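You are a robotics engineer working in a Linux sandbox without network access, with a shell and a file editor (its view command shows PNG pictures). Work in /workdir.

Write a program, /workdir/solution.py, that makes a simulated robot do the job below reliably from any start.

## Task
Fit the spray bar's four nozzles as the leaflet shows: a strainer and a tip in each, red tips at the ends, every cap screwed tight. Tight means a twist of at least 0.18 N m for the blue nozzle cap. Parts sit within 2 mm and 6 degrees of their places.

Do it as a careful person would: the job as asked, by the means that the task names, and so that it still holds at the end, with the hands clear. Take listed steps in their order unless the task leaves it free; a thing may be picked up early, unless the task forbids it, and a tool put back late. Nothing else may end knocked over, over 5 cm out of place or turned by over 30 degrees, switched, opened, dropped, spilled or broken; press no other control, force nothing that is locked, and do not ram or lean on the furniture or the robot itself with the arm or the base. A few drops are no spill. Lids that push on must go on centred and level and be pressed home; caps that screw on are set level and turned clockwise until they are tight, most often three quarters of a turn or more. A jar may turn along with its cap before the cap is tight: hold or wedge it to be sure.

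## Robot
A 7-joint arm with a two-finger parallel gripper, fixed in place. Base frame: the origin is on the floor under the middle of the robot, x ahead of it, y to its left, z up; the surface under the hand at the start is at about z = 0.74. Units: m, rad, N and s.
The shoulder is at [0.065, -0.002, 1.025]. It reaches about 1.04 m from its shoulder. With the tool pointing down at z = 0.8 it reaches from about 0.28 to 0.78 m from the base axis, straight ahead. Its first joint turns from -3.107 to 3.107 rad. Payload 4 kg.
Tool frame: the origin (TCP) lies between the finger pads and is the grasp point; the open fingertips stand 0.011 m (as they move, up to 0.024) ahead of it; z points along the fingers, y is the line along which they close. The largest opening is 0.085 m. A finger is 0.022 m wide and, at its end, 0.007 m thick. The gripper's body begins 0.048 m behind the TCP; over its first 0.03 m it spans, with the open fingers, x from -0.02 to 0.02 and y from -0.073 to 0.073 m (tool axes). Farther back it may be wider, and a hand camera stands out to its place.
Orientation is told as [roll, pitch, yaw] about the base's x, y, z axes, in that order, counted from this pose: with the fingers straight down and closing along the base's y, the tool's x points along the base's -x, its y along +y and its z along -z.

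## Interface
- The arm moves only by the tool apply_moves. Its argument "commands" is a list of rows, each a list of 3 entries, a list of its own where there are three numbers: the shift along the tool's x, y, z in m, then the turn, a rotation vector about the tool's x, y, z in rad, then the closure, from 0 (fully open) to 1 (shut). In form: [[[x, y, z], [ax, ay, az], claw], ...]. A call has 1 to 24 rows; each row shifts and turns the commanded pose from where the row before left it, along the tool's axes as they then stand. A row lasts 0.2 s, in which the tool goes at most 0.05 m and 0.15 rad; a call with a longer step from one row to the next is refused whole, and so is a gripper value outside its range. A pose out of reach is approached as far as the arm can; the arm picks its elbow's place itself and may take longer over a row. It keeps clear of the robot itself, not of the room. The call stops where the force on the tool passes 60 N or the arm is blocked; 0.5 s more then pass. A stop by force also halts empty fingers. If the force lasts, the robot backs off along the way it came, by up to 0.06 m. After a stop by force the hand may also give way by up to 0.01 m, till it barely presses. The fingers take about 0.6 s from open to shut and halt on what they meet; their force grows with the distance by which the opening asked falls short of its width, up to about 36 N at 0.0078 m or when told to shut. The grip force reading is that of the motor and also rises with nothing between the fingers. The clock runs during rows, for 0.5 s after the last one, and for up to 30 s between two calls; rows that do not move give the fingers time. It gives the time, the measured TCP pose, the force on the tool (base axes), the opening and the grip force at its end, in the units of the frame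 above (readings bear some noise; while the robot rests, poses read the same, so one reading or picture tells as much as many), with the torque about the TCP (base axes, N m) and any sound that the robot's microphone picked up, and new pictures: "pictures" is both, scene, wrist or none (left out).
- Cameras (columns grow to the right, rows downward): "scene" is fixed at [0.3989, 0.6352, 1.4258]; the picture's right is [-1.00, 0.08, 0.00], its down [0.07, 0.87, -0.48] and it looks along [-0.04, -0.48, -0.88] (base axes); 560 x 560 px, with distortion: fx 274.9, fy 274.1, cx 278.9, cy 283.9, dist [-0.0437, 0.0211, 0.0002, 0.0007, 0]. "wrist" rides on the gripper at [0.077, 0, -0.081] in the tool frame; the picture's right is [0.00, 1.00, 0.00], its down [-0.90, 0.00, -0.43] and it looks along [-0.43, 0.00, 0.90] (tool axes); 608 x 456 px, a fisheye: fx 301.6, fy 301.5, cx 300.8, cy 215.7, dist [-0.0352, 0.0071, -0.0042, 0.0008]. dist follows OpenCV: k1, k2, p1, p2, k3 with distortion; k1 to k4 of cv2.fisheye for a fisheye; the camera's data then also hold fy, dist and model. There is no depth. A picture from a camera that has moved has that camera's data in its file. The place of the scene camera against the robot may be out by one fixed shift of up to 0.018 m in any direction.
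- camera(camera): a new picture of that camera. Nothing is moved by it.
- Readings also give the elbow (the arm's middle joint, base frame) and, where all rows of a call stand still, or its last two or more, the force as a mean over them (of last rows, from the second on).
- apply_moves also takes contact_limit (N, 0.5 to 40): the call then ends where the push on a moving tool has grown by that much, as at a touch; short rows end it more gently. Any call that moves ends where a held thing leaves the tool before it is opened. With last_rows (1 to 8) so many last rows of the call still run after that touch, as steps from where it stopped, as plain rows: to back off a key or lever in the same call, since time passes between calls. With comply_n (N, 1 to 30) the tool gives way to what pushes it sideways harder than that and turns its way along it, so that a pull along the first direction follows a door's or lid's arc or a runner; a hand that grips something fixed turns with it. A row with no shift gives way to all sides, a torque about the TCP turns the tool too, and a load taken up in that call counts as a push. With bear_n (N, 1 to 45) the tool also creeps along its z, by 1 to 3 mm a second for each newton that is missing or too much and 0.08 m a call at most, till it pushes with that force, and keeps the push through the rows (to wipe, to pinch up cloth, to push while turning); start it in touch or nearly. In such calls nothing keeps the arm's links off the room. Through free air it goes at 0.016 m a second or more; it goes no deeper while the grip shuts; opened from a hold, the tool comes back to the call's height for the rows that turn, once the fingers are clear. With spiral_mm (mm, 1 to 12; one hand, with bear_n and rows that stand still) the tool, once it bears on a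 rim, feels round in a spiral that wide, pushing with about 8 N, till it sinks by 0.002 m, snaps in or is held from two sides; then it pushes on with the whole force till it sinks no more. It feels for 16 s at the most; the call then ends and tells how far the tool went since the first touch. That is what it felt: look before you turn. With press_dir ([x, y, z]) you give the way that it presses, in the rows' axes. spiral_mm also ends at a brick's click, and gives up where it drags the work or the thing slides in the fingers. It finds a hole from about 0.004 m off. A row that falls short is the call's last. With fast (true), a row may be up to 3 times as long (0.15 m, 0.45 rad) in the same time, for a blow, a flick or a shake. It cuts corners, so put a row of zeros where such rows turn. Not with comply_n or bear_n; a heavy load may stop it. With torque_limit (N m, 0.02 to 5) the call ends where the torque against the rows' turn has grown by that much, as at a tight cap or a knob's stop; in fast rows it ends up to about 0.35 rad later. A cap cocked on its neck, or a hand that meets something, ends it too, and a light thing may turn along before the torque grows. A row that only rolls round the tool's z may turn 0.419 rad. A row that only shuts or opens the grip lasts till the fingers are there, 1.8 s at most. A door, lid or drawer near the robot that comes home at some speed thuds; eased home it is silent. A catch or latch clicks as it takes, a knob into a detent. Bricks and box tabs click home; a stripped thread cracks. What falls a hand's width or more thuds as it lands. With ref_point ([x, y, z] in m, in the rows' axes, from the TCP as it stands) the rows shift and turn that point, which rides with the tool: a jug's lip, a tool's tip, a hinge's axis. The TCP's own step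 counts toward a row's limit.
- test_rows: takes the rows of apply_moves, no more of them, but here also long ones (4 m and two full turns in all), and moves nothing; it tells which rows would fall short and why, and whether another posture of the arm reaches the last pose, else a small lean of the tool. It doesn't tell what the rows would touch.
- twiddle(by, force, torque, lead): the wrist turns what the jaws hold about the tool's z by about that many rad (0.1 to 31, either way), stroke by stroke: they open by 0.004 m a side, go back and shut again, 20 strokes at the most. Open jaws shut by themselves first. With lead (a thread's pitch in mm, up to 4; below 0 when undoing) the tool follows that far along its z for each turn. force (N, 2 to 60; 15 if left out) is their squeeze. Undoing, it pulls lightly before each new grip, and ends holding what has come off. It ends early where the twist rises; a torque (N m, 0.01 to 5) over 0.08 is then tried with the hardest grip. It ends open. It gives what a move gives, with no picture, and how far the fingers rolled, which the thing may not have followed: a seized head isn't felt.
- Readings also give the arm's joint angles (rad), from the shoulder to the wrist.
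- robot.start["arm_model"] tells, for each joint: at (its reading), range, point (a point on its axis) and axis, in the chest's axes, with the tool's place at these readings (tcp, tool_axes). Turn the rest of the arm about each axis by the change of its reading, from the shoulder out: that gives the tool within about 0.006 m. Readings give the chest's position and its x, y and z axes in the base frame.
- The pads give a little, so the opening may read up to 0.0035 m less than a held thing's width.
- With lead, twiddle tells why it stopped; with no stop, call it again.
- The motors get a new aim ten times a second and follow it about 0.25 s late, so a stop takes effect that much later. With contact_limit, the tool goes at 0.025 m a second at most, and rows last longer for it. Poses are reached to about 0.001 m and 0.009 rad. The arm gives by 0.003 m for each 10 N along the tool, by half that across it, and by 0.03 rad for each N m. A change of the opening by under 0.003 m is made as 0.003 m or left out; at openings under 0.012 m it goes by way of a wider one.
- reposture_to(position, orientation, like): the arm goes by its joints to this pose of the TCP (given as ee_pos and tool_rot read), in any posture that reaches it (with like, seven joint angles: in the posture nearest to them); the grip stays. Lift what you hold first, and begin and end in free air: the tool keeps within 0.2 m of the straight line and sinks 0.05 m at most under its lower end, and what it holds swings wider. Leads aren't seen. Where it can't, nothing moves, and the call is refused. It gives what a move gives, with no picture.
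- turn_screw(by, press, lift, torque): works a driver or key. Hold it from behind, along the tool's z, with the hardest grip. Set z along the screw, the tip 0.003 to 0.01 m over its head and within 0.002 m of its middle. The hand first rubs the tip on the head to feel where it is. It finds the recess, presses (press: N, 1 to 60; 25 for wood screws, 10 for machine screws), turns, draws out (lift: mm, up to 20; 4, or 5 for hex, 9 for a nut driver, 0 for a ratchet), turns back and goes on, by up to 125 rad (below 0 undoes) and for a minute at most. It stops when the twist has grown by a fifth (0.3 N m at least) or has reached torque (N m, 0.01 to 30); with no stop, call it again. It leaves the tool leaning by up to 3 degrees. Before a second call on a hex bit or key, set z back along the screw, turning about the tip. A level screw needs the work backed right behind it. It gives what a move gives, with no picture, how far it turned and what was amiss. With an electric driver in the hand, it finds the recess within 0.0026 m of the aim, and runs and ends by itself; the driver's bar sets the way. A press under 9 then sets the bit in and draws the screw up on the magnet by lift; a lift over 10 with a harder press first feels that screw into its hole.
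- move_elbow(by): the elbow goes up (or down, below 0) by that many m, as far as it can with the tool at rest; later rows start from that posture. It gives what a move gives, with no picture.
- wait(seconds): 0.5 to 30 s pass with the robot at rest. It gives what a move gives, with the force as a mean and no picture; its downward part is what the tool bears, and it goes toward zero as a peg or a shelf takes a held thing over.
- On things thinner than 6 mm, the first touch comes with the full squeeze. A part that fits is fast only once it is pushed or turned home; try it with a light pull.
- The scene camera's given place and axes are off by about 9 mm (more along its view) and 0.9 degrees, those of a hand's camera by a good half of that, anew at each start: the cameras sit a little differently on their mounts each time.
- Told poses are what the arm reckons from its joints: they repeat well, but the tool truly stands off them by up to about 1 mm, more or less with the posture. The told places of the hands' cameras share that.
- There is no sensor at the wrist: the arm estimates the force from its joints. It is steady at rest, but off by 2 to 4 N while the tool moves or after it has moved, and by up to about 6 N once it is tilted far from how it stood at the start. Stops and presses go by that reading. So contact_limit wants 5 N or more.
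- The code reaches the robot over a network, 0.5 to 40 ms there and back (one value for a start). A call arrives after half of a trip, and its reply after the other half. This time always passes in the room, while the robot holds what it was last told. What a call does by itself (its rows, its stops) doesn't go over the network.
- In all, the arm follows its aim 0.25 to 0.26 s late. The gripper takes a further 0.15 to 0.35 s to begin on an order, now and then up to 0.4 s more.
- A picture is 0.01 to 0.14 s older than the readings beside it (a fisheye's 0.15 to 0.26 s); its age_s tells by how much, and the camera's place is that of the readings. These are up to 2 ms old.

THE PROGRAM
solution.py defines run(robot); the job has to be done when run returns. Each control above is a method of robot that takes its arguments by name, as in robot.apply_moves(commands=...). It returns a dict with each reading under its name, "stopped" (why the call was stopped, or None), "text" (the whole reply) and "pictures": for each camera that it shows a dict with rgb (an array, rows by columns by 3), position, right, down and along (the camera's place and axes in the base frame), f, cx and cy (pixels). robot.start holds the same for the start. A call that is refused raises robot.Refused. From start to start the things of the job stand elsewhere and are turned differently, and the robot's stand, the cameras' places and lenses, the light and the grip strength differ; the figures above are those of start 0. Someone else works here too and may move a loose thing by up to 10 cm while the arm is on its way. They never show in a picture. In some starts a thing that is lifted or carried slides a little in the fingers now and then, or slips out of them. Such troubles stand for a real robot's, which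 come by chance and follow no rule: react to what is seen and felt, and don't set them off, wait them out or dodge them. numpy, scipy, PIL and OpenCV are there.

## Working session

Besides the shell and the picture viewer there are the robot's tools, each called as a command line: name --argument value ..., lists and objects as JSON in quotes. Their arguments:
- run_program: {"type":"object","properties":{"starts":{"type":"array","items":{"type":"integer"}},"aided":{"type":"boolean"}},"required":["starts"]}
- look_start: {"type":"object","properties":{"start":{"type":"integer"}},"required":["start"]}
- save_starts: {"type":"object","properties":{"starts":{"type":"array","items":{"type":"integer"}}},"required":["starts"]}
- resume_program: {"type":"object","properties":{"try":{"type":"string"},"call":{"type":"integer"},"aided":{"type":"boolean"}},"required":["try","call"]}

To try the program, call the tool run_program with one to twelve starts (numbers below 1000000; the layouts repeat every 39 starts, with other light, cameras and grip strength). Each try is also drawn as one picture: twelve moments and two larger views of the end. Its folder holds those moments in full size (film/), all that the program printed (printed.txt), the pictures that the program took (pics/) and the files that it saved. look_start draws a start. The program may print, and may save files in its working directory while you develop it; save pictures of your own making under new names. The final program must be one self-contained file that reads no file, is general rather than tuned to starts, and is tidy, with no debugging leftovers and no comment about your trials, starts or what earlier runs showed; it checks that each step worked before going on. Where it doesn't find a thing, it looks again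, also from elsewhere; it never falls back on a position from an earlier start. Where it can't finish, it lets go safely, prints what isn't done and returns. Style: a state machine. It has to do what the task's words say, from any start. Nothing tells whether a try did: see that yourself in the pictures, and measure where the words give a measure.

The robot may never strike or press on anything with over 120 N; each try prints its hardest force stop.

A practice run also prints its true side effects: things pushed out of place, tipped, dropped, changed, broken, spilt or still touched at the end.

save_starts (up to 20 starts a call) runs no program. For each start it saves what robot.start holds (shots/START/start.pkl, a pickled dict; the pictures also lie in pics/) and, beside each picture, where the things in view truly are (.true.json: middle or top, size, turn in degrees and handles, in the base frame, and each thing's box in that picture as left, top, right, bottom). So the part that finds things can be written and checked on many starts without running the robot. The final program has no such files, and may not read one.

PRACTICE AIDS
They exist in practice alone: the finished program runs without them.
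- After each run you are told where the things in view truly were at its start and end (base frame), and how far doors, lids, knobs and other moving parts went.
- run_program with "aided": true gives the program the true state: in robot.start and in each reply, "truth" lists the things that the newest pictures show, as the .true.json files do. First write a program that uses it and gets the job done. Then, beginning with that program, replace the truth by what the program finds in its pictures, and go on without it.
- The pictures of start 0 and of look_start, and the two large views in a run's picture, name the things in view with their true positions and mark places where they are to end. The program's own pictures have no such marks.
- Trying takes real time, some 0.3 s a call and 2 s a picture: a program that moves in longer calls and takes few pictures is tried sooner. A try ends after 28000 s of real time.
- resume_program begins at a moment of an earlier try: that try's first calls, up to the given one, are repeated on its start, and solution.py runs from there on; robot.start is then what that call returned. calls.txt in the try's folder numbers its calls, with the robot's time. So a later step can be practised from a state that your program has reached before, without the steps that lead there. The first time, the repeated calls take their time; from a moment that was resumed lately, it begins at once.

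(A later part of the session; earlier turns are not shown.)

```bash
cd /workdir; cat src/60_job.py
```

```text
# ---------------------------------------------------------------- the job

STEPS = [(kind, nozzle) for kinds in ([STRAINER] * 4, [RED_TIP, YELLOW_TIP, YELLOW_TIP, RED_TIP], [CAP] * 4)
         for nozzle, kind in enumerate(kinds)]
TIGHT, FIRM = 0.25, 0.35    # N m: the twist that has to be felt, and that of the last turn
CAP_DOWN = -7 * MM          # the foot of a cap that is screwed home is lower than this over the mouth
MOST_SETBACKS = 16          # in one step

# Places to look at, in mm along and across the bar: the board first, then all round it.
BOARD_STATIONS = [(-290, -80), (0, -120), (290, -80)]
OUTER_STATIONS = [(-220, 110), (0, 120), (220, 110), (460, -60), (260, -260), (0, -280), (-260, -260), (-460, -60)]
# Poses over the bar from which its mouths are measured: mm along it, turn, lean, mm over the mouths.
BAR_POSES = [(-45, 0, 0, 95), (-45, -90, 0, 65), (45, -90, 25, 80), (45, -130, 0, 65),
             (45, 0, 25, 85), (45, 90, 0, 65), (-45, 90, 25, 80), (-45, 130, 0, 65)]


class Setback(Exception):
    """A step did not go as meant and has to be begun again."""


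class Job:
    """A state machine: each state is a method that returns the next state."""

    def __init__(self, robot):
        self.robot, self.arm, self.reach = robot, Arm(robot), Reach(robot.start)
        self.steps = list(STEPS)
        self.bar = None
        self.overview = None
        self.fixed = np.empty((0, 3))   # points on the bar and on tall things
        self.loose = []                 # parts seen on the bench
        self.axes = {}                  # each nozzle's mouth as seen from close by
        self.fitted = {}                # the topmost part on each nozzle
        self.part = self.grasp = None
        self.taken_at = None            # the hand's pose when it gripped the part
        self.gap = None                 # the fingers' opening then
        self.held = None                # the part in the fingers, in the tool frame
        self.mark = None                # the same as the camera first saw it
        self.passed = []                # places at which no part could be taken in this step
        self.failed = []                # grasps that went wrong in this step
        self.setbacks = 0

    def run(self):
        state = self.find_bar
        while state and self.setbacks < MOST_SETBACKS:
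            log(self, state.__name__)  #DEV
            try:
                state = state()
            except (Setback, self.robot.Refused) as setback:
                print(f"Setback: {setback}")
                self.setbacks += 1
                state = self.recover
        self.wind_up()

    @property
    def kind(self):
        return self.steps[0][0]

    @property
    def nozzle(self):
        return self.steps[0][1]

    # ------------------------------------------------------------ ways of moving and looking

    def move(self, *goals, **options):
        if not self.arm.move(*goals, **options):
            raise Setback(f"the arm was stopped: {self.arm.reading['stopped']}")

    def rise(self):
        self.move(Pose(at_height(self.arm.aim.pos, max(self.arm.aim.pos[2], TRAVEL_Z)), self.arm.aim.rot))

    def in_front(self, pose, margin):
        """The same pose, drawn back if need be to stand this far in front of the bar's middle line."""
        return pose.shifted(-max(self.bar.frame.into(pose.pos)[1] + margin, 0) * self.bar.frame.rot[:, 1])

    def travel(self, goal):
        """Goes to a pose by way of the travelling height; the hand turns only in front of the bar."""
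        self.rise()
        start, over = self.arm.aim, Pose(at_height(goal.pos, max(goal.pos[2], TRAVEL_Z)), goal.rot)
        if norm(rotvec(start.rot.T @ goal.rot)) > 0.2:
            start, end = self.in_front(start, 20 * MM), self.in_front(over, 20 * MM)
            self.move(start, *self.arm.arc(start, end), over)
        else:
            self.move(over)
        self.arm.lift_elbow()
        if not (self.arm.is_plain and self.arm.pose.is_near(over, 10 * MM, 3 * DEG)):
            log(self, 'UNWIND', self.arm.reading['joint angles'], self.arm.pose.pos * 1000, over.pos * 1000)  #DEV
            self.move(self.arm.aim.shifted(80 * MM * Z))
            self.arm.unwind(over.shifted(80 * MM * Z))
            self.move(over)
        if goal.pos[2] < over.pos[2]:
            self.move(goal, contact_limit=12)
        if not self.arm.settle(goal, 2 * MM):
            raise Setback("the arm does not reach where it was sent")

    def carry(self, goal):
        """Takes the held part to a pose, low over the loose parts as far as the way is free."""
        def lifted(pose):
            lowest = min(lowest_of_hand(pose, self.arm.opening), self.held.out_of(pose).lowest)
            return pose.shifted((self.bar.board_z + height - lowest) * Z)

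        def is_clear(pose):
            part = self.held.out_of(pose)
            near = self.fixed[norm(flat(self.fixed - part.middle)) < 28 * MM]
            return (near[:, 2] < part.lowest - 8 * MM).all() and clearance(self.fixed, pose, self.arm.opening) > 12 * MM

        start, landing = self.arm.aim, self.held.out_of(goal).lowest < MOUTH_Z - 30 * MM
        for height, margin in product((42 * MM, 60 * MM), (-np.inf, 55 * MM, 75 * MM, 95 * MM)):
            first, last = self.in_front(start, margin), self.in_front(goal, margin)
            corners = [lifted(pose) for pose in [start, first] + self.arm.arc(first, last) + [goal] * int(landing)]
            way = corners[:1] + [lifted(pose) for a, b in zip(corners, corners[1:]) for pose in a.towards(b, 30 * MM)]
            if start.pos[2] < way[0].pos[2] and self.reach.allows(way[-1]) and all(map(is_clear, way)):
                self.move(*way)
                log(self, 'carried', height, margin, self.arm.reading['joint angles'])  #DEV
                if landing and self.arm.pose.is_near(way[-1], 3 * MM, 2 * DEG):
                    return self.move(goal, contact_limit=12)
                break
        self.travel(goal)

    def look_at(self, target, distance):
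        """A picture of a place from nearly straight above, or None if the hand cannot get there."""
        for further, lean, twist in product((0, 0.06), (15, 30, 0, 45), (0, 45, -45, 90, -90)):
            pose = viewpoint(target, distance + further, bearing(target) + twist * DEG, lean * DEG)
            if self.is_free(pose):
                self.travel(pose)
                return self.arm.look()
        return None

    def is_free(self, pose):
        return self.reach.allows_from_above(pose) and all(
            clearance(self.fixed, pose, opening) > 12 * MM for opening in (self.arm.opening, FULL_OPENING))

    def note_parts(self, view):
        """Brings the list of loose parts up to date with a picture."""
        kinds = [kind for kind in LOOSE_KINDS if any(kind is step[0] for step in self.steps)]
        found = spot_parts(view, self.bar, kinds)

        def superseded(part):
            return (any(new.kind is part.kind and norm(flat(new.middle - part.middle)) < 25 * MM for new in found)
                    or angle_between(view.eye - part.middle, Z) < 35 * DEG and view.shows(part.rims).all())

        self.loose = [part for part in self.loose if not superseded(part)] + found

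    def candidates(self):
        return [part for part in self.loose if part.kind is self.kind
                and all(norm(flat(part.middle - spot)) > 15 * MM for spot in self.passed)]

    def station(self, along, across):
        return at_height(self.bar.frame.out(np.array([along, across, 0]) * MM), BOARD_Z)

    def holds_part(self):
        return self.held is not None and self.arm.opening > 5 * MM

    def let_go(self):
        self.arm.grip(self.grasp.opening)
        self.held = None

    def underneath(self):
        """What the part of the present step is to sit on."""
        return self.fitted.get(self.nozzle, Part(NECK, self.bar.mouths[self.nozzle] - NECK.shape.length * Z, Z))

    # ------------------------------------------------------------ states: getting to know the bench

    def find_bar(self):
        """Looks for four bores in a row, over the green board or else all round."""
        board = board_middle(self.arm.view())
        self.move(Pose(at_height(self.arm.aim.pos, BENCH_Z + 0.36), self.arm.aim.rot))
        sweep = [at_height(0.55 * heading(azimuth * DEG), BOARD_Z) for azimuth in (40, 0, -40, 80, -80)]
        tried = []
        while board is not None or sweep:
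            place = sweep.pop(0) if board is None else board
            tried.append(place)
            self.arm.unwind(viewpoint(place, 0.44, bearing(place)))
            self.overview = self.arm.look()
            self.bar = bar_through(find_bores(self.overview, place, 0.42)[:30])
            if self.bar:
                return self.measure_bar
            board = board_middle(self.overview)
            if board is not None and min(norm(board - place) for place in tried) < 50 * MM:
                board = None
        raise Setback("the spray bar is not to be seen")

    def measure_bar(self):
        """Measures the nozzles, and with them how the camera sits on the hand."""
        views = [self.overview]
        sights = [sight_mouths(self.overview, self.bar, 30 * MM)]
        miss = np.inf
        for along, twist, lean, height in BAR_POSES:
            rot = tool_rot(self.bar.outward + twist * DEG, lean * DEG)
            pose = Pose(self.bar.frame.out(along * MM * X) - height * MM * rot[:, 2], rot)
            if self.reach.allows_from_above(pose):
                self.travel(pose)
                views.append(self.arm.look())
                sights.append(sight_mouths(views[-1], self.bar, 30 * MM))
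                if sum(map(len, sights)) > 3:
                    self.arm.mount, self.bar, miss = calibrate(views, sights, self.bar)
        log(self, 'bar', self.bar.frame.pos * 1000, self.bar.azimuth / DEG, miss, list(map(len, sights)), (self.arm.mount.pos - NOMINAL_MOUNT.pos) * 1000)  #DEV
        if miss > 0.6 or sum(map(len, sights)) < 10:
            self.bar = None
            raise Setback("the pictures of the bar do not agree")
        self.fixed = np.vstack([bar_points(self.bar), tall_things(self.overview, self.bar)])
        return self.survey

    def survey(self):
        for station in BOARD_STATIONS[::-1]:
            view = self.look_at(self.station(*station), 0.33)
            if view:
                self.note_parts(view)
        log(self, 'loose', [(p.kind.name, (p.middle[:2] * 1000).round().tolist(), round(p.score, 2)) for p in self.loose])  #DEV
        return self.search

    # ------------------------------------------------------------ states: taking a part

    def search(self):
        """Chooses a part for the present step, and looks round for one if none is known."""
        last = self.part.middle if self.part else self.arm.pose.pos
        stations = sorted((self.station(*station) for station in BOARD_STATIONS + OUTER_STATIONS),
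                          key=lambda station: norm(flat(station - last)))
        while not self.candidates():
            if not stations:
                self.passed = []
                self.setbacks += 4
                raise Setback(f"no {self.kind.name} is to be seen that the hand can take")
            view = self.look_at(stations.pop(0), 0.33)
            if view:
                self.note_parts(view)
        self.part = max(self.candidates(), key=lambda part: part.score - 0.1 * norm(flat(part.middle)))
        return self.inspect

    def inspect(self):
        """Measures the part in two close pictures and plans how to take it."""
        spot = self.part.middle
        first = self.look_at(spot, 0.225)
        if first is None:
            self.passed.append(spot)
            return self.search
        self.loose = [part for part in self.loose if part is not self.part]
        self.note_parts(first)
        near = [part for part in self.candidates() if norm(flat(part.middle - spot)) < 40 * MM]
        if not near:
            self.passed.append(spot)
            return self.search
        spot = min(near, key=lambda part: norm(flat(part.middle - spot))).middle
        views = [first]
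        for step in (90, -90, 50, -50):
            aside = first.tool.shifted(step * MM * first.tool.rot[:, 1])
            if self.is_free(aside) and not self.bar.hides(spot, first.eye + aside.pos - first.tool.pos):
                self.move(aside)
                views.append(self.arm.look())
                break
        part = measure(self.kind, spot, views, self.bar)
        log(self, 'measured', part)  #DEV
        self.grasp = None
        if part.score > 0.5 and has_its_colour(part, first):
            self.part, surround = part, Surround(part, views, self.loose, self.bar, self.fixed)
            for plan in (plan_grasp, plan_righting, plan_moving):
                self.grasp = self.grasp or plan(part, surround, self.reach, self.shunned)
            self.surround = surround  #DEV
        log(self, 'grasp', self.grasp)  #DEV
        if self.grasp is None:
            self.passed.append(spot)
            return self.search
        return self.pick

    def shunned(self, grasp):
        """A cost, as lost room, for grasps like those that have failed in this step."""
        return 4 * MM * sum(abs(np.sin(grasp.side - old.side)) < 0.4 and abs(grasp.lean - old.lean) < 0.2
                            for old in self.failed)

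    def pick(self):
        """Makes sure from close by that the part is still there, then grips it."""
        grasp = self.grasp
        self.failed.append(grasp)
        self.rise()
        self.arm.grip(grasp.opening)
        self.travel(grasp.pose(self.part).shifted(35 * MM * Z))
        part = fit(self.part, [self.arm.look()], (4, 3, 2, 1.2, 1.2), (5, 5, 0.05), 1e-4 if self.part.stands else 2 * DEG)
        log(self, 'hover', part, (part.middle - self.part.middle) * 1000)  #DEV
        if part.score < 0.4 or norm(part.middle - self.part.middle) > 3.5 * MM:
            raise Setback(f"the {part.kind.name} is not where it was")
        goal = grasp.pose(part)
        self.move(goal.shifted(12 * MM * Z), contact_limit=8)
        self.arm.settle(goal.shifted(12 * MM * Z), 0.8 * MM)
        self.move(goal, contact_limit=8)
        self.arm.grip(0)
        log(self, 'gripped', part.into(self.arm.pose), self.arm.opening, self.arm.reading['grasp_force'])  #DEV
        narrowest = part.kind.width / 2 if grasp.askew else grasp.width - 2.5 * MM
        if not narrowest < self.arm.opening < grasp.width + 2.5 * MM:
            raise Setback(f"the fingers did not close on the {part.kind.name} as meant")
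        self.failed.pop()
        self.loose = [other for other in self.loose if norm(flat(other.middle - part.middle)) > 15 * MM]
        self.taken_at, self.gap = self.arm.pose, self.arm.opening
        self.held = part.into(self.taken_at)
        return self.set_down if grasp.landing else self.gauge

    def gauge(self):
        """Measures how the part sits in the fingers, which have centred it between them."""
        axis, pinched = unit(self.held.axis * [1, 0, 1]), self.held.at(self.grasp.height) * [1, 0, 1]
        self.held = Part(self.kind, pinched - self.grasp.height * axis, axis)
        view = self.arm.look()
        log_held(self, view)  #DEV
        seen = sight_held(self.held, view, (3, 0.5, 0.05), 1e-4)
        if seen.score > 0.4:
            self.held = self.held.shifted((seen.foot - self.held.foot) * X)
        self.mark = sight_held(self.held, view)
        return self.insert

    def set_down(self):
        """Puts the part on the board in a better pose, or else back where it was, to be taken anew."""
        landing = self.grasp.landing or self.taken_at
        self.carry(landing.shifted(20 * MM * Z))
        under_fingers = lowest_of_hand(landing, self.arm.opening) - self.held.out_of(landing).lowest
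        self.arm.move(landing.shifted(-max(under_fingers - MM, 1.5 * MM) * Z), pace=2 * MM, contact_limit=5)
        log(self, 'landed', (self.arm.pose.pos - landing.pos) * 1000, self.arm.reading['stopped'] and self.arm.reading['stopped'][:50])  #DEV
        if not self.holds_part():
            raise Setback(f"the {self.kind.name} has left the fingers")
        self.part = self.held.out_of(self.arm.pose)
        self.let_go()
        self.setbacks += 1
        return self.inspect

    # ------------------------------------------------------------ states: fitting a part

    def insert(self):
        """Aims the held part at the nozzle by sight and lowers it by feel."""
        kind, mouth = self.kind, self.bar.mouths[self.nozzle]
        lean = np.arctan2(self.held.axis[0], -self.held.axis[2])

        def over(place, height):
            return Pose(at_height(place, mouth[2] + height) - rot @ self.held.foot, rot)

        def is_in():
            return self.held.out_of(self.arm.pose).foot[2] - mouth[2] < kind.inside

        for twist in np.array([0, 30, -30, 60, -60, 90, -90, 120, -120]) * DEG:
            rot = tool_rot(bearing(mouth) + twist, lean)
            if self.reach.allows_from_above(over(mouth, kind.seat)):
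                break
        self.carry(over(mouth, 0).shifted(-kind.hover * rot[:, 2]))
        view = self.arm.look()
        if not self.holds_part():
            raise Setback(f"the {kind.name} has left the fingers")
        log_held(self, view)  #DEV
        if not self.follow_slide(view):
            print(f"The {kind.name} has slid in the fingers and is taken anew.")
            return self.set_down
        below = self.underneath()
        target = fit(below, [view], (4, 3, 2, 1.2, 1.2), (3, 3, 0.05), 1e-4)
        log(self, 'target', target, (target.top - mouth) * 1000)  #DEV
        if target.score < 0.3:
            raise Setback("the nozzle is not to be seen where it was")
        if below.kind is NECK:
            self.axes[self.nozzle] = aim = target.top
        else:
            aim = target.top - (1 - kind.follow) * (below.top - self.axes[self.nozzle])
        self.move(over(aim, kind.hover * np.cos(lean)), over(aim, kind.entry + 3 * MM), contact_limit=8)
        self.arm.settle(over(aim, kind.entry + 3 * MM), 0.45 * MM)
        log(self, 'aimed', (self.held.out_of(self.arm.pose).foot - at_height(aim, mouth[2])) * 1000)  #DEV
        self.arm.move(self.arm.aim.shifted((kind.seat - kind.entry - 5 * MM) * Z), pace=2 * MM, contact_limit=5)
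        log(self, 'lowered', (self.held.out_of(self.arm.pose).foot - at_height(aim, mouth[2])) * 1000, self.arm.reading['stopped'], self.arm.reading['wrist_force'])  #DEV
        if self.holds_part() and not is_in():
            self.arm.feel_down(3)
            log(self, 'spiralled', (self.held.out_of(self.arm.pose).foot - at_height(aim, mouth[2])) * 1000, self.arm.reading['stopped'], self.arm.reading['wrist_force'])  #DEV
        if self.holds_part() and not is_in():
            print(f"The {kind.name} does not go in and is taken anew.")
            return self.set_down
        self.let_go()
        return self.check

    def follow_slide(self, view):
        """Allows for a small slide of the part in the fingers; False after a large one."""
        now = sight_held(self.held, view)
        if now.score < 0.6 * self.mark.score:
            guesses = [self.held.shifted(np.array([x, 0, z]) * MM) for x in (-6, 0, 6) for z in range(-36, 13, 6)]
            now = max([sight_held(guess, view) for guess in guesses] + [replace(now, score=now.score + 0.2)],
                      key=lambda part: part.score)
        slide = (now.at(self.grasp.height) - self.mark.at(self.grasp.height)) * [1, 0, 1]
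        log(self, 'slide', slide * 1000, angle_between(now.axis, self.mark.axis) / DEG, now.score, self.mark.score)  #DEV
        if (abs(self.arm.opening - self.gap) > 1.2 * MM or norm(slide) > 4 * MM
                or angle_between(now.axis, self.mark.axis) > self.kind.plumb):
            return False
        if norm(np.cross(slide, unit(now.middle - self.arm.mount.pos))) > 0.6 * MM:
            self.held, self.mark = self.held.shifted(slide), now
        return True

    def check(self):
        """Looks whether the part sits in its place, if need be a second time from straight above."""
        kind, below = self.kind, self.underneath()
        axis = self.axes.get(self.nozzle, self.bar.mouths[self.nozzle])
        for from_above in (False, True):
            if from_above:
                view = self.look_at(axis, 0.19)
            else:
                self.move(self.arm.aim.shifted(35 * MM * Z))
                view = self.arm.look()
            part, bare = (fit(guess, [view], (3, 2, 1.5, 1.2), (1.5, 1.5, 0.05), 1e-4)
                          for guess in (Part(kind, axis + kind.seat * Z, Z), below))
            log(self, 'seated', part, (part.foot - axis) * 1000, 'bare', bare.score)  #DEV
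            if part.score > max(0.4, 0.9 * bare.score) and norm(flat(part.foot - axis)) < 2.2 * MM:
                self.fitted[self.nozzle] = part
                return self.tighten if kind is CAP else self.next_step
        self.setbacks += 1
        return self.search

    def tighten(self):
        """Screws the cap down until the twist has risen, and looks whether it is home."""
        axis = self.axes[self.nozzle]
        cap = self.fitted[self.nozzle]
        goal = Grasp(bearing(axis), 0.0, CAP.pinch, CAP.width).pose(Part(CAP, at_height(axis, cap.foot[2]), Z))
        self.arm.grip(CAP.width + SPARES[0])
        if self.arm.aim.is_near(Pose(at_height(goal.pos, self.arm.aim.pos[2]), goal.rot), 4 * MM, 0.1):
            self.move(goal, contact_limit=12)
        else:
            self.travel(goal)
        self.arm.settle(goal, 0.6 * MM)
        tight = self.arm.screw(26, TIGHT)
        log(self, 'twiddle', brief(self.arm.reading))  #DEV
        if tight:
            tight = self.arm.screw(1, FIRM) or self.arm.screw(3, TIGHT)
            log(self, 'twiddle', brief(self.arm.reading))  #DEV
        self.arm.grip(CAP.width + SPARES[0])
        self.move(self.arm.aim.shifted(35 * MM * Z))
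        view = self.arm.look()
        self.fitted[self.nozzle] = cap = max(
            (fit(Part(CAP, axis + (CAP.seat - depth) * Z, Z), [view], (3, 2, 1.5, 1.2), (0.1, 0.1, 3), 1e-4)
             for depth in (0, 3 * MM, 6 * MM)), key=lambda part: part.score)
        log(self, 'tight', cap, (cap.foot - axis) * 1000)  #DEV
        if tight and cap.foot[2] - axis[2] < CAP_DOWN:
            return self.next_step
        raise Setback("the cap is not yet tight")

    def next_step(self):
        self.steps.pop(0)
        self.passed, self.failed, self.setbacks = [], [], 0
        return self.search if self.steps else None

    # ------------------------------------------------------------ states: setbacks and the end

    def recover(self):
        """Gets the hand clear, then takes the step up again where it stands."""
        if self.bar is None:
            return self.find_bar
        self.arm.move(self.arm.aim)
        if self.holds_part():
            self.rise()
            return self.set_down if self.grasp.landing or self.setbacks % 3 == 0 else self.insert
        lost_over_bar = self.held is not None and self.bar.height(self.arm.pose.pos) > 0
        self.held = None
        self.arm.grip(max(self.arm.opening, self.grasp.opening) if self.grasp else FULL_OPENING)
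        self.rise()
        if self.underneath().kind is CAP:
            return self.tighten
        return self.check if lost_over_bar else self.search

    def wind_up(self):
        """Leaves the hand empty and clear, and says how far the job has come."""
        try:
            if self.holds_part():
                self.set_down()
            self.move(self.arm.aim.shifted(max(TRAVEL_Z + 60 * MM - self.arm.aim.pos[2], 0) * Z))
        except (Setback, self.robot.Refused) as setback:
            print(f"Setback: {setback}")
        if self.steps:
            print("Not done: " + ", ".join(f"{kind.name} on nozzle {nozzle + 1}" for kind, nozzle in self.steps))
        else:
            print("All four nozzles are fitted and their caps are tight.")


def run(robot):
    Job(robot).run()
```

```bash
cd /workdir; cat src/10_geometry.py src/20_shapes.py src/30_view.py
```

```text
from collections import Counter
from dataclasses import dataclass, replace
from functools import cached_property
from itertools import permutations, product

import cv2
import numpy as np
from scipy.optimize import least_squares
from scipy.spatial.transform import Rotation

MM = 0.001
DEG = np.pi / 180
X, Y, Z = np.eye(3)
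FINGERS_DOWN = np.diag([-1.0, 1.0, -1.0])

BENCH_Z = 0.74
BOARD_Z = BENCH_Z + 6 * MM
MOUTH_Z = BOARD_Z + 80 * MM
TRAVEL_Z = MOUTH_Z + 95 * MM


# ---------------------------------------------------------------- geometry

def norm(v):
    return np.linalg.norm(v, axis=-1)


def unit(v):
    return v / np.maximum(norm(v), 1e-12)[..., None]


def flat(v):
    return v * [1, 1, 0]


def at_height(point, z):
    return np.array([point[0], point[1], z])


def wrap(angle):
    return (angle + np.pi) % (2 * np.pi) - np.pi


def bearing(v):
    return np.arctan2(v[1], v[0])


def heading(azimuth, tilt=np.pi / 2):
    """Unit vector that leans from the vertical towards an azimuth."""
    return np.array([np.cos(azimuth) * np.sin(tilt), np.sin(azimuth) * np.sin(tilt), np.cos(tilt)])


def angle_between(a, b):
    return np.arctan2(norm(np.cross(a, b)), a @ b)


def turn(rotvec):
    return Rotation.from_rotvec(rotvec).as_matrix()


def rotvec(rot):
    return Rotation.from_matrix(rot).as_rotvec()


def swing(a, b):
    """The shortest rotation that takes direction a to direction b."""
    return turn(unit(np.cross(a, b)) * angle_between(a, b))


def tool_rot(side, lean=0.0):
    """Tool axes with the camera towards azimuth `side`; a lean above 0 lifts the camera."""
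    return turn(Z * (side + np.pi)) @ turn(Y * lean) @ FINGERS_DOWN


def side_of(rot):
    """The azimuth of the camera on the hand, were the tool swung upright."""
    return bearing(swing(rot[:, 2], -Z) @ rot[:, 0])


@dataclass
class Pose:
    pos: np.ndarray
    rot: np.ndarray

    def out(self, points):
        """From this frame into its parent."""
        return points @ self.rot.T + self.pos

    def into(self, points):
        """From the parent into this frame."""
        return (points - self.pos) @ self.rot

    def shifted(self, shift):
        return Pose(self.pos + shift, self.rot)

    def towards(self, goal, pace):
        """Even steps from here to a goal, none longer than `pace` or than a row may turn."""
        shift, spin = goal.pos - self.pos, rotvec(self.rot.T @ goal.rot)
        count = int(np.ceil(max(norm(shift) / pace, norm(spin) / 0.14) - 1e-3))
        return [Pose(self.pos + shift * step / count, self.rot @ turn(spin * step / count)) for step in range(1, count + 1)]

    def is_near(self, other, distance, angle):
        return norm(self.pos - other.pos) < distance and norm(rotvec(self.rot.T @ other.rot)) < angle

    @property
    def twist(self):
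        """About what the last joint reads when the tool has this pose."""
        return wrap(side_of(self.rot) - bearing(self.pos))


def box_distance(points, low, high):
    """Signed distance from points to an upright box."""
    over = np.maximum(low - points, points - high)
    return norm(np.maximum(over, 0)) + np.minimum(over.max(axis=-1), 0)


# ---------------------------------------------------------------- the kit and the hand

class Shape:
    """A solid of revolution, given in mm as (height above its foot, radius) corners.
    The wall that begins at the height `mesh` has no colour of its own."""

    def __init__(self, corners, top_hole=0.0, foot_hole=0.0, mesh=-1.0):
        self.corners = np.array(corners, float) * MM
        self.length = self.corners[-1, 0]
        self.radius = self.corners[:, 1].max()
        self.walls = [(a, b) for a, b in zip(self.corners, self.corners[1:]) if b[0] > a[0]]
        self.coloured = [(a, b) for a, b in self.walls if a[0] != mesh * MM]
        line = np.vstack([[self.corners[0, 0], 0], self.corners, [self.length, 0]])
        steps = unit(np.diff(line, axis=0))
        rings = [(*corner, *unit(before - after), False)
                 for corner, before, after in zip(self.corners, steps, steps[1:])
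                 if before[0] * after[1] < before[1] * after[0]]
        rings += [(s, r * MM, 0, -1, True) for s, r in ((self.length, top_hole), (0, foot_hole)) if r]
        self.ring_points, self.ring_tangents, self.ring_outward, self.ring_holes = (
            np.concatenate(column) for column in zip(*(self._ring(*ring) for ring in rings)))

    @staticmethod
    def _ring(s, r, out_s, out_r, hole):
        angles = np.linspace(0, 2 * np.pi, int(12 + 2.5 * r / MM), endpoint=False)
        radial = np.c_[np.cos(angles), np.sin(angles), 0 * angles]
        return (r * radial + s * Z, np.cross(Z, radial), out_r * radial + out_s * Z,
                np.full(len(angles), hole))

    def contains(self, points, walls, skin=0.15 * MM):
        s, r = points[..., 2], np.hypot(points[..., 0], points[..., 1])
        inside = np.zeros(s.shape, bool)
        for (s0, r0), (s1, r1) in walls:
            inside |= (s > s0) & (s < s1) & (r < r0 + (r1 - r0) * (s - s0) / (s1 - s0) - skin)
        return inside & (s > skin) & (s < self.length - skin)

    def drop(self, tilt):
        """How far the lowest point lies under the middle of the foot at this tilt."""
        return (self.corners[:, 1] * np.sin(tilt) - self.corners[:, 0] * np.cos(tilt)).max()

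    def edges(self, foot, axis, eye):
        """Edges seen from `eye`: points, tangents, outward directions, and which are
        on the outline and which on the rim of a hole."""
        height = (eye - foot) @ axis
        across = eye - foot - height * axis
        away = max(norm(across), 1e-6)
        frame = np.c_[across / away, np.cross(axis, across / away), axis]
        points, tangents, outward = [self.ring_points], [self.ring_tangents], [self.ring_outward]
        for (s0, r0), (s1, r1) in self.coloured:
            if r0 == r1 < away:
                along = np.arange(s0 + MM, s1 - 0.5 * MM, 1.8 * MM)[:, None]
                for sign in (-1, 1):
                    radial = np.array([r0 / away, sign * np.sqrt(1 - (r0 / away) ** 2), 0])
                    points.append(r0 * radial + along * Z)
                    tangents.append(np.tile(Z, (len(along), 1)))
                    outward.append(np.tile(radial, (len(along), 1)))
        points, tangents, outward = (np.vstack(a) for a in (points, tangents, outward))
        holes = np.r_[self.ring_holes, np.zeros(len(points) - len(self.ring_holes), bool)]
        sight = unit([away, 0, height] - points)
        reach = np.r_[0.6, 1.2, 2:34:1.5][:, None, None] * MM
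        seen = ~self.contains(points + reach * sight, self.walls).any(axis=0)
        outline = ~self.contains(points - reach * sight, self.coloured).any(axis=0) & ~holes
        return (foot + points[seen] @ frame.T, tangents[seen] @ frame.T, outward[seen] @ frame.T,
                outline[seen], holes[seen])


@dataclass(frozen=True, eq=False)
class Kind:
    name: str
    shape: Shape
    tint: tuple = ()        # RGB weights that are high on the part and low around it
    waist: float = 0.0      # height on the part of its widest section
    pinch: float = 0.0      # height at which it is gripped for fitting
    width: float = 0.0      # its width there
    holds: tuple = ()       # heights and widths at which it can be gripped to be turned over
    seat: float = 0.0       # height of its foot over the nozzle's mouth once it is put in
    entry: float = 0.0      # the same where it can first touch on its way in
    inside: float = 0.0     # the same where it is past all that it can catch on
    hover: float = 0.0      # how far back from the mouth the camera still sees the nozzle past it
    follow: float = 0.0     # how much it is aimed at the part under it rather than at the nozzle's axis
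    rests: tuple = (0,)     # tilts at which it lies still on a flat top
    releases: tuple = ()    # tilts at which it can be let go there
    plumb: float = 0.0      # a tilt seen as less than this means that it stands
    ready: float = 0.0      # up to this tilt it is gripped for fitting straight away
    face: Shape = None      # what is lit of it when it stands, if not all


TIP = dict(shape=Shape([(0, 3.4), (6, 3.4), (6, 9.75), (8.4, 9.75), (8.4, 5.9), (20.5, 5.9), (23, 4.1)], top_hole=1.3),
           waist=7.2 * MM, pinch=17 * MM, width=11.8 * MM, holds=((17 * MM, 11.8 * MM), (7.2 * MM, 19.5 * MM)),
           seat=-2.3 * MM, entry=3.7 * MM, inside=0.7 * MM, hover=38 * MM, follow=0.6,
           rests=np.array([0, 42, 107, 180]) * DEG, releases=np.array([45, 50, 110, 130]) * DEG,
           plumb=12 * DEG, ready=52 * DEG)
RED_TIP = Kind("red tip", tint=(1, -0.5, -0.5), **TIP)
YELLOW_TIP = Kind("yellow tip", tint=(0.5, 0.5, -1), **TIP)
STRAINER = Kind("strainer", Shape([(0, 5), (1.3, 6.4), (4, 6.4), (4, 5.9), (23.3, 5.9), (23.3, 6.4), (27.3, 6.4),
                                   (27.3, 9.75), (31, 9.75)], top_hole=4.25, mesh=4),
                tint=(0.6, 0.2, 0.2), waist=29 * MM, pinch=29.5 * MM, width=19.3 * MM,
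                holds=((29 * MM, 19.5 * MM), (6 * MM, 12.8 * MM)),
                seat=-27.3 * MM, inside=-18 * MM, hover=30 * MM,
                rests=np.array([0, 83, 180]) * DEG, releases=np.array([0, 90, 120]) * DEG,
                plumb=22 * DEG, ready=22 * DEG, face=Shape([(30.6, 9.6), (31, 9.6)], top_hole=4.25))
CAP = Kind("cap", Shape([(0, 15.9), (18.8, 15.9)], top_hole=6.6, foot_hole=11.5),
           tint=(-0.5, -0.5, 1), waist=9.5 * MM, pinch=10.5 * MM, width=31.7 * MM, holds=((10.5 * MM, 31.7 * MM),),
           seat=-3.8 * MM, entry=4 * MM, inside=-2 * MM, hover=58 * MM, follow=0.1,
           rests=np.array([0, 90, 180]) * DEG, releases=np.array([0, 25, 90, 105]) * DEG,
           plumb=7 * DEG, ready=7 * DEG)
NECK = Kind("nozzle", Shape([(0, 10.4), (1, 10.4)], top_hole=7.05))
THREAD_PITCH = 2 * MM
LOOSE_KINDS = (STRAINER, RED_TIP, YELLOW_TIP, CAP)

FULL_OPENING = 85 * MM


def fingertip_reach(opening):
    """How far the fingertips stand ahead of the TCP."""
    link = 57 * MM
    return 24.3 * MM - link + np.sqrt(link ** 2 - (opening / 2 - 5 * MM) ** 2)


def hand_boxes(opening):
    """The hand as boxes (low corner, high corner) in the tool frame, finger pads first."""
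    y, z = opening / 2 / MM, fingertip_reach(opening) / MM
    fingers = [[(-11, y, z - 38), (11, y + 7.5, z)],
               [(-13.5, y + 2, z - 45), (13.5, y + 16, z - 22)],
               [(-19.5, y + 4, -78), (19.5, y + 33, z - 38)]]
    boxes = []
    for (x0, y0, z0), (x1, y1, z1) in fingers:
        boxes += [[(x0, y0, z0), (x1, y1, z1)], [(x0, -y1, z0), (x1, -y0, z1)]]
    boxes += [[(-20, -y - 30, -80), (20, y + 30, -48)],
              [(-38, -45, -150), (38, 45, -78)],
              [(55, -25, -125), (108, 25, -68)],
              [(30, -47, -180), (85, 47, -125)],
              [(-68, -25, -140), (-35, 25, -85)],
              [(-46, -46, -350), (46, 46, -150)]]
    return np.array(boxes) * MM


@dataclass(eq=False)
class Part:
    kind: Kind
    foot: np.ndarray
    axis: np.ndarray
    score: float = 0.0

    @property
    def tilt(self):
        return angle_between(self.axis, Z)

    @property
    def stands(self):
        return self.tilt < self.kind.plumb

    @property
    def middle(self):
        return self.at(self.kind.shape.length / 2)

    @property
    def top(self):
        return self.at(self.kind.shape.length)

    @property
    def lowest(self):
        return self.foot[2] - self.kind.shape.drop(self.tilt)

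    @property
    def rims(self):
        return self.foot + self.kind.shape.ring_points @ turn(self.tilt * heading(bearing(self.axis) + np.pi / 2)).T

    def at(self, height):
        return self.foot + height * self.axis

    def tilted(self, tilt):
        """The same part turned about its waist to this tilt."""
        axis = heading(bearing(self.axis), tilt)
        return Part(self.kind, self.at(self.kind.waist) - self.kind.waist * axis, axis, self.score)

    def shifted(self, shift):
        return Part(self.kind, self.foot + shift, self.axis, self.score)

    def out_of(self, frame):
        return Part(self.kind, frame.out(self.foot), frame.rot @ self.axis, self.score)

    def into(self, frame):
        return Part(self.kind, frame.into(self.foot), self.axis @ frame.rot, self.score)


# ---------------------------------------------------------------- seeing

NOMINAL_MOUNT = Pose(np.array([0.077, 0.0, -0.081]), turn(-25.5 * DEG * Y) @ turn(90 * DEG * Z))
LINE_OF_SIGHT = heading(np.pi, 15 * DEG)


def viewpoint(target, distance, side, lean=15 * DEG):
    """The tool pose that puts a point into the clear part of the picture."""
    rot = tool_rot(side, lean)
    return Pose(target - rot @ (NOMINAL_MOUNT.pos + distance * LINE_OF_SIGHT), rot)


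class View:
    """A picture of the hand camera, and where the hand was when it was taken."""

    def __init__(self, picture, tool, opening, mount):
        self.rgb = cv2.GaussianBlur(np.asarray(picture["rgb"], np.float32), (0, 0), 0.6)
        self.focal = np.array([picture["f"], picture["fy"]])
        self.centre = np.array([picture["cx"], picture["cy"]])
        self.bend = np.r_[np.asarray(picture["dist"])[3::-1], 1.0]
        self.tool, self.opening = tool, opening
        self.remount(mount)
        rows, columns = self.rgb.shape[:2]
        coarse = np.stack(np.meshgrid(np.arange(1.5, columns, 4), np.arange(1.5, rows, 4)), axis=-1)
        free = self.shows(self.eye + self.rays(coarse), margin=2.5 * MM)
        self.free = np.kron(free, np.ones((4, 4))).astype(np.uint8)

    def remount(self, mount):
        self.camera = Pose(self.tool.out(mount.pos), self.tool.rot @ mount.rot)
        self.eye = self.camera.pos

    def project(self, points):
        p = self.camera.into(points)
        angle = np.arctan2(norm(p[..., :2]), p[..., 2])
        radius = angle * np.polyval(self.bend, angle ** 2)
        return self.centre + self.focal * radius[..., None] * unit(p[..., :2])

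    def rays(self, pixels):
        p = (pixels - self.centre) / self.focal
        angle = radius = norm(p)
        for _ in range(6):
            angle = radius / np.polyval(self.bend, angle ** 2)
        local = np.concatenate([np.sin(angle)[..., None] * unit(p), np.cos(angle)[..., None]], -1)
        return local @ self.camera.rot.T

    def on_level(self, pixels, z):
        """Where the lines of sight through these pixels meet the height z."""
        rays = self.rays(pixels)
        return self.eye + rays * ((z - self.eye[2]) / np.minimum(rays[..., 2:], -0.02))

    def sample(self, pixels):
        grid = np.asarray(pixels, np.float32)
        return cv2.remap(self.rgb, grid[..., 0], grid[..., 1], cv2.INTER_CUBIC,
                         borderMode=cv2.BORDER_REPLICATE)

    def sample_free(self, pixels):
        grid = np.asarray(pixels, np.float32)
        return cv2.remap(self.free, grid[..., 0], grid[..., 1], cv2.INTER_NEAREST) > 0

    def shows(self, points, margin=0.5 * MM):
        """Which points are in the picture and not behind the hand."""
        pixels = self.project(points)
        size = np.array(self.rgb.shape[1::-1])
        framed = ((pixels > 4) & (pixels < size - 5)).all(axis=-1) & (norm(pixels - self.centre) < 295)
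        eye = self.tool.into(self.eye)
        sight = self.tool.into(points) - eye
        sight[np.abs(sight) < 1e-9] = 1e-9
        for low, high in hand_boxes(self.opening)[:7]:
            near, far = (low - margin - eye) / sight, (high + margin - eye) / sight
            enter, leave = np.minimum(near, far).max(axis=-1), np.maximum(near, far).min(axis=-1)
            framed &= ~((enter < leave) & (enter > 0) & (enter < 1))
        return framed


class Outline:
    """The edges that a part should show in a picture."""

    def __init__(self, part, view):
        shape = part.kind.face if part.kind.face and part.stands else part.kind.shape
        points, tangents, outward, outline, holes = shape.edges(part.foot, part.axis, view.eye)
        use = view.shows(points) & (outline | holes)
        self.view, self.tint = view, part.kind.tint
        self.points, self.holes = points[use], holes[use]
        self.pixels = view.project(self.points)
        across = unit(view.project(self.points + 0.1 * MM * tangents[use]) - self.pixels)[:, ::-1] * [1, -1]
        away = view.project(self.points + 0.1 * MM * outward[use]) - self.pixels
        self.normals = across * np.sign((away * across).sum(axis=1))[:, None]
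        self.visible = len(self.points) >= 12

    def strength(self, fall):
        """How much a fall of the colour, going outward over each edge, looks like that edge."""
        rim = fall @ np.array(self.tint) if self.tint else norm(fall) / np.sqrt(3)
        return np.where(self.holes[:, None], fall.mean(axis=2), rim)

    def response(self, shifts):
        """How well the edges are met, roughly, after each of these shifts in the picture."""
        at, step = self.pixels[:, None] + shifts, 1.8 * self.normals[:, None]
        return np.clip(self.strength(self.view.sample(at - step) - self.view.sample(at + step)) / 40, -0.3, 1).mean(axis=0)

    def match(self, reach):
        """For each edge point, the distance in pixels to the clearest edge within reach, and how clear it is."""
        offsets = np.arange(-np.ceil(reach) - 1.5, np.ceil(reach) + 1.6, 0.5)
        colours = self.view.sample(self.pixels[:, None] + offsets[:, None] * self.normals[:, None])
        strength, offsets = self.strength(colours[:, :-2] - colours[:, 2:]), offsets[1:-1]
        peaks = (strength[:, 1:-1] >= strength[:, :-2]) & (strength[:, 1:-1] >= strength[:, 2:])
        merit = peaks * np.maximum(strength[:, 1:-1], 0) * np.exp(-0.5 * (offsets[1:-1] / reach) ** 2)
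        rows, best = np.arange(len(merit)), merit.argmax(axis=1) + 1
        before, peak, after = (strength[rows, best + k] for k in (-1, 0, 1))
        miss = offsets[best] + 0.25 * np.clip((before - after) / np.minimum(before - 2 * peak + after, -1e-6), -1, 1)
        contrast = peak / (colours.mean(axis=(1, 2)) + 30)
        return miss, np.clip((contrast - 0.02) / 0.06, 0, 1) * (merit.max(axis=1) > 0)


def fit(start, views, reaches=(6, 4, 2.5, 1.5, 1.2), spread=(8, 8, 8), sway=20 * DEG, frame=np.eye(3)):
    """Moves a part until its edges lie on those in the pictures. `spread` (mm, along the
    axes of `frame`) and `sway` say how far it may be from `start`. The score tells which
    share of its edges was found."""
    part = Part(start.kind, start.foot, start.axis)
    pivot = start.kind.waist
    stiffness = np.zeros((6, 6))
    stiffness[:3, :3] = frame / (np.array(spread) * MM) ** 2 @ frame.T
    stiffness[3:, 3:] = frame / (np.ones(3) * sway) ** 2 @ frame.T
    for reach in reaches:
        moved = np.r_[part.at(pivot) - start.at(pivot), np.cross(start.axis, part.axis)]
        normal, pull, hits = stiffness.copy(), -stiffness @ moved, []
        for view in views:
            outline = Outline(part, view)
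            if not outline.visible:
                continue
            miss, clarity = outline.match(reach)
            slope = np.stack([((view.project(outline.points + 0.1 * MM * e) - outline.pixels) * outline.normals).sum(1)
                              for e in (X, Y, Z)], 1) / (0.1 * MM)
            rows = np.c_[slope, np.cross(outline.points - part.at(pivot), slope)]
            weight = clarity / (1 + (2.5 * miss / reach) ** 2) / max(reach / 2, 1) ** 2
            normal += rows.T * weight @ rows
            pull += rows.T * weight @ miss
            hits.append(clarity * np.exp(-0.5 * (miss / 0.9) ** 2))
        if not hits:
            return Part(start.kind, start.foot, start.axis)
        step = np.linalg.solve(normal, pull)
        axis = turn(step[3:]) @ part.axis
        part = Part(part.kind, part.at(pivot) + step[:3] - pivot * axis, axis, np.concatenate(hits).mean())
    return part
```

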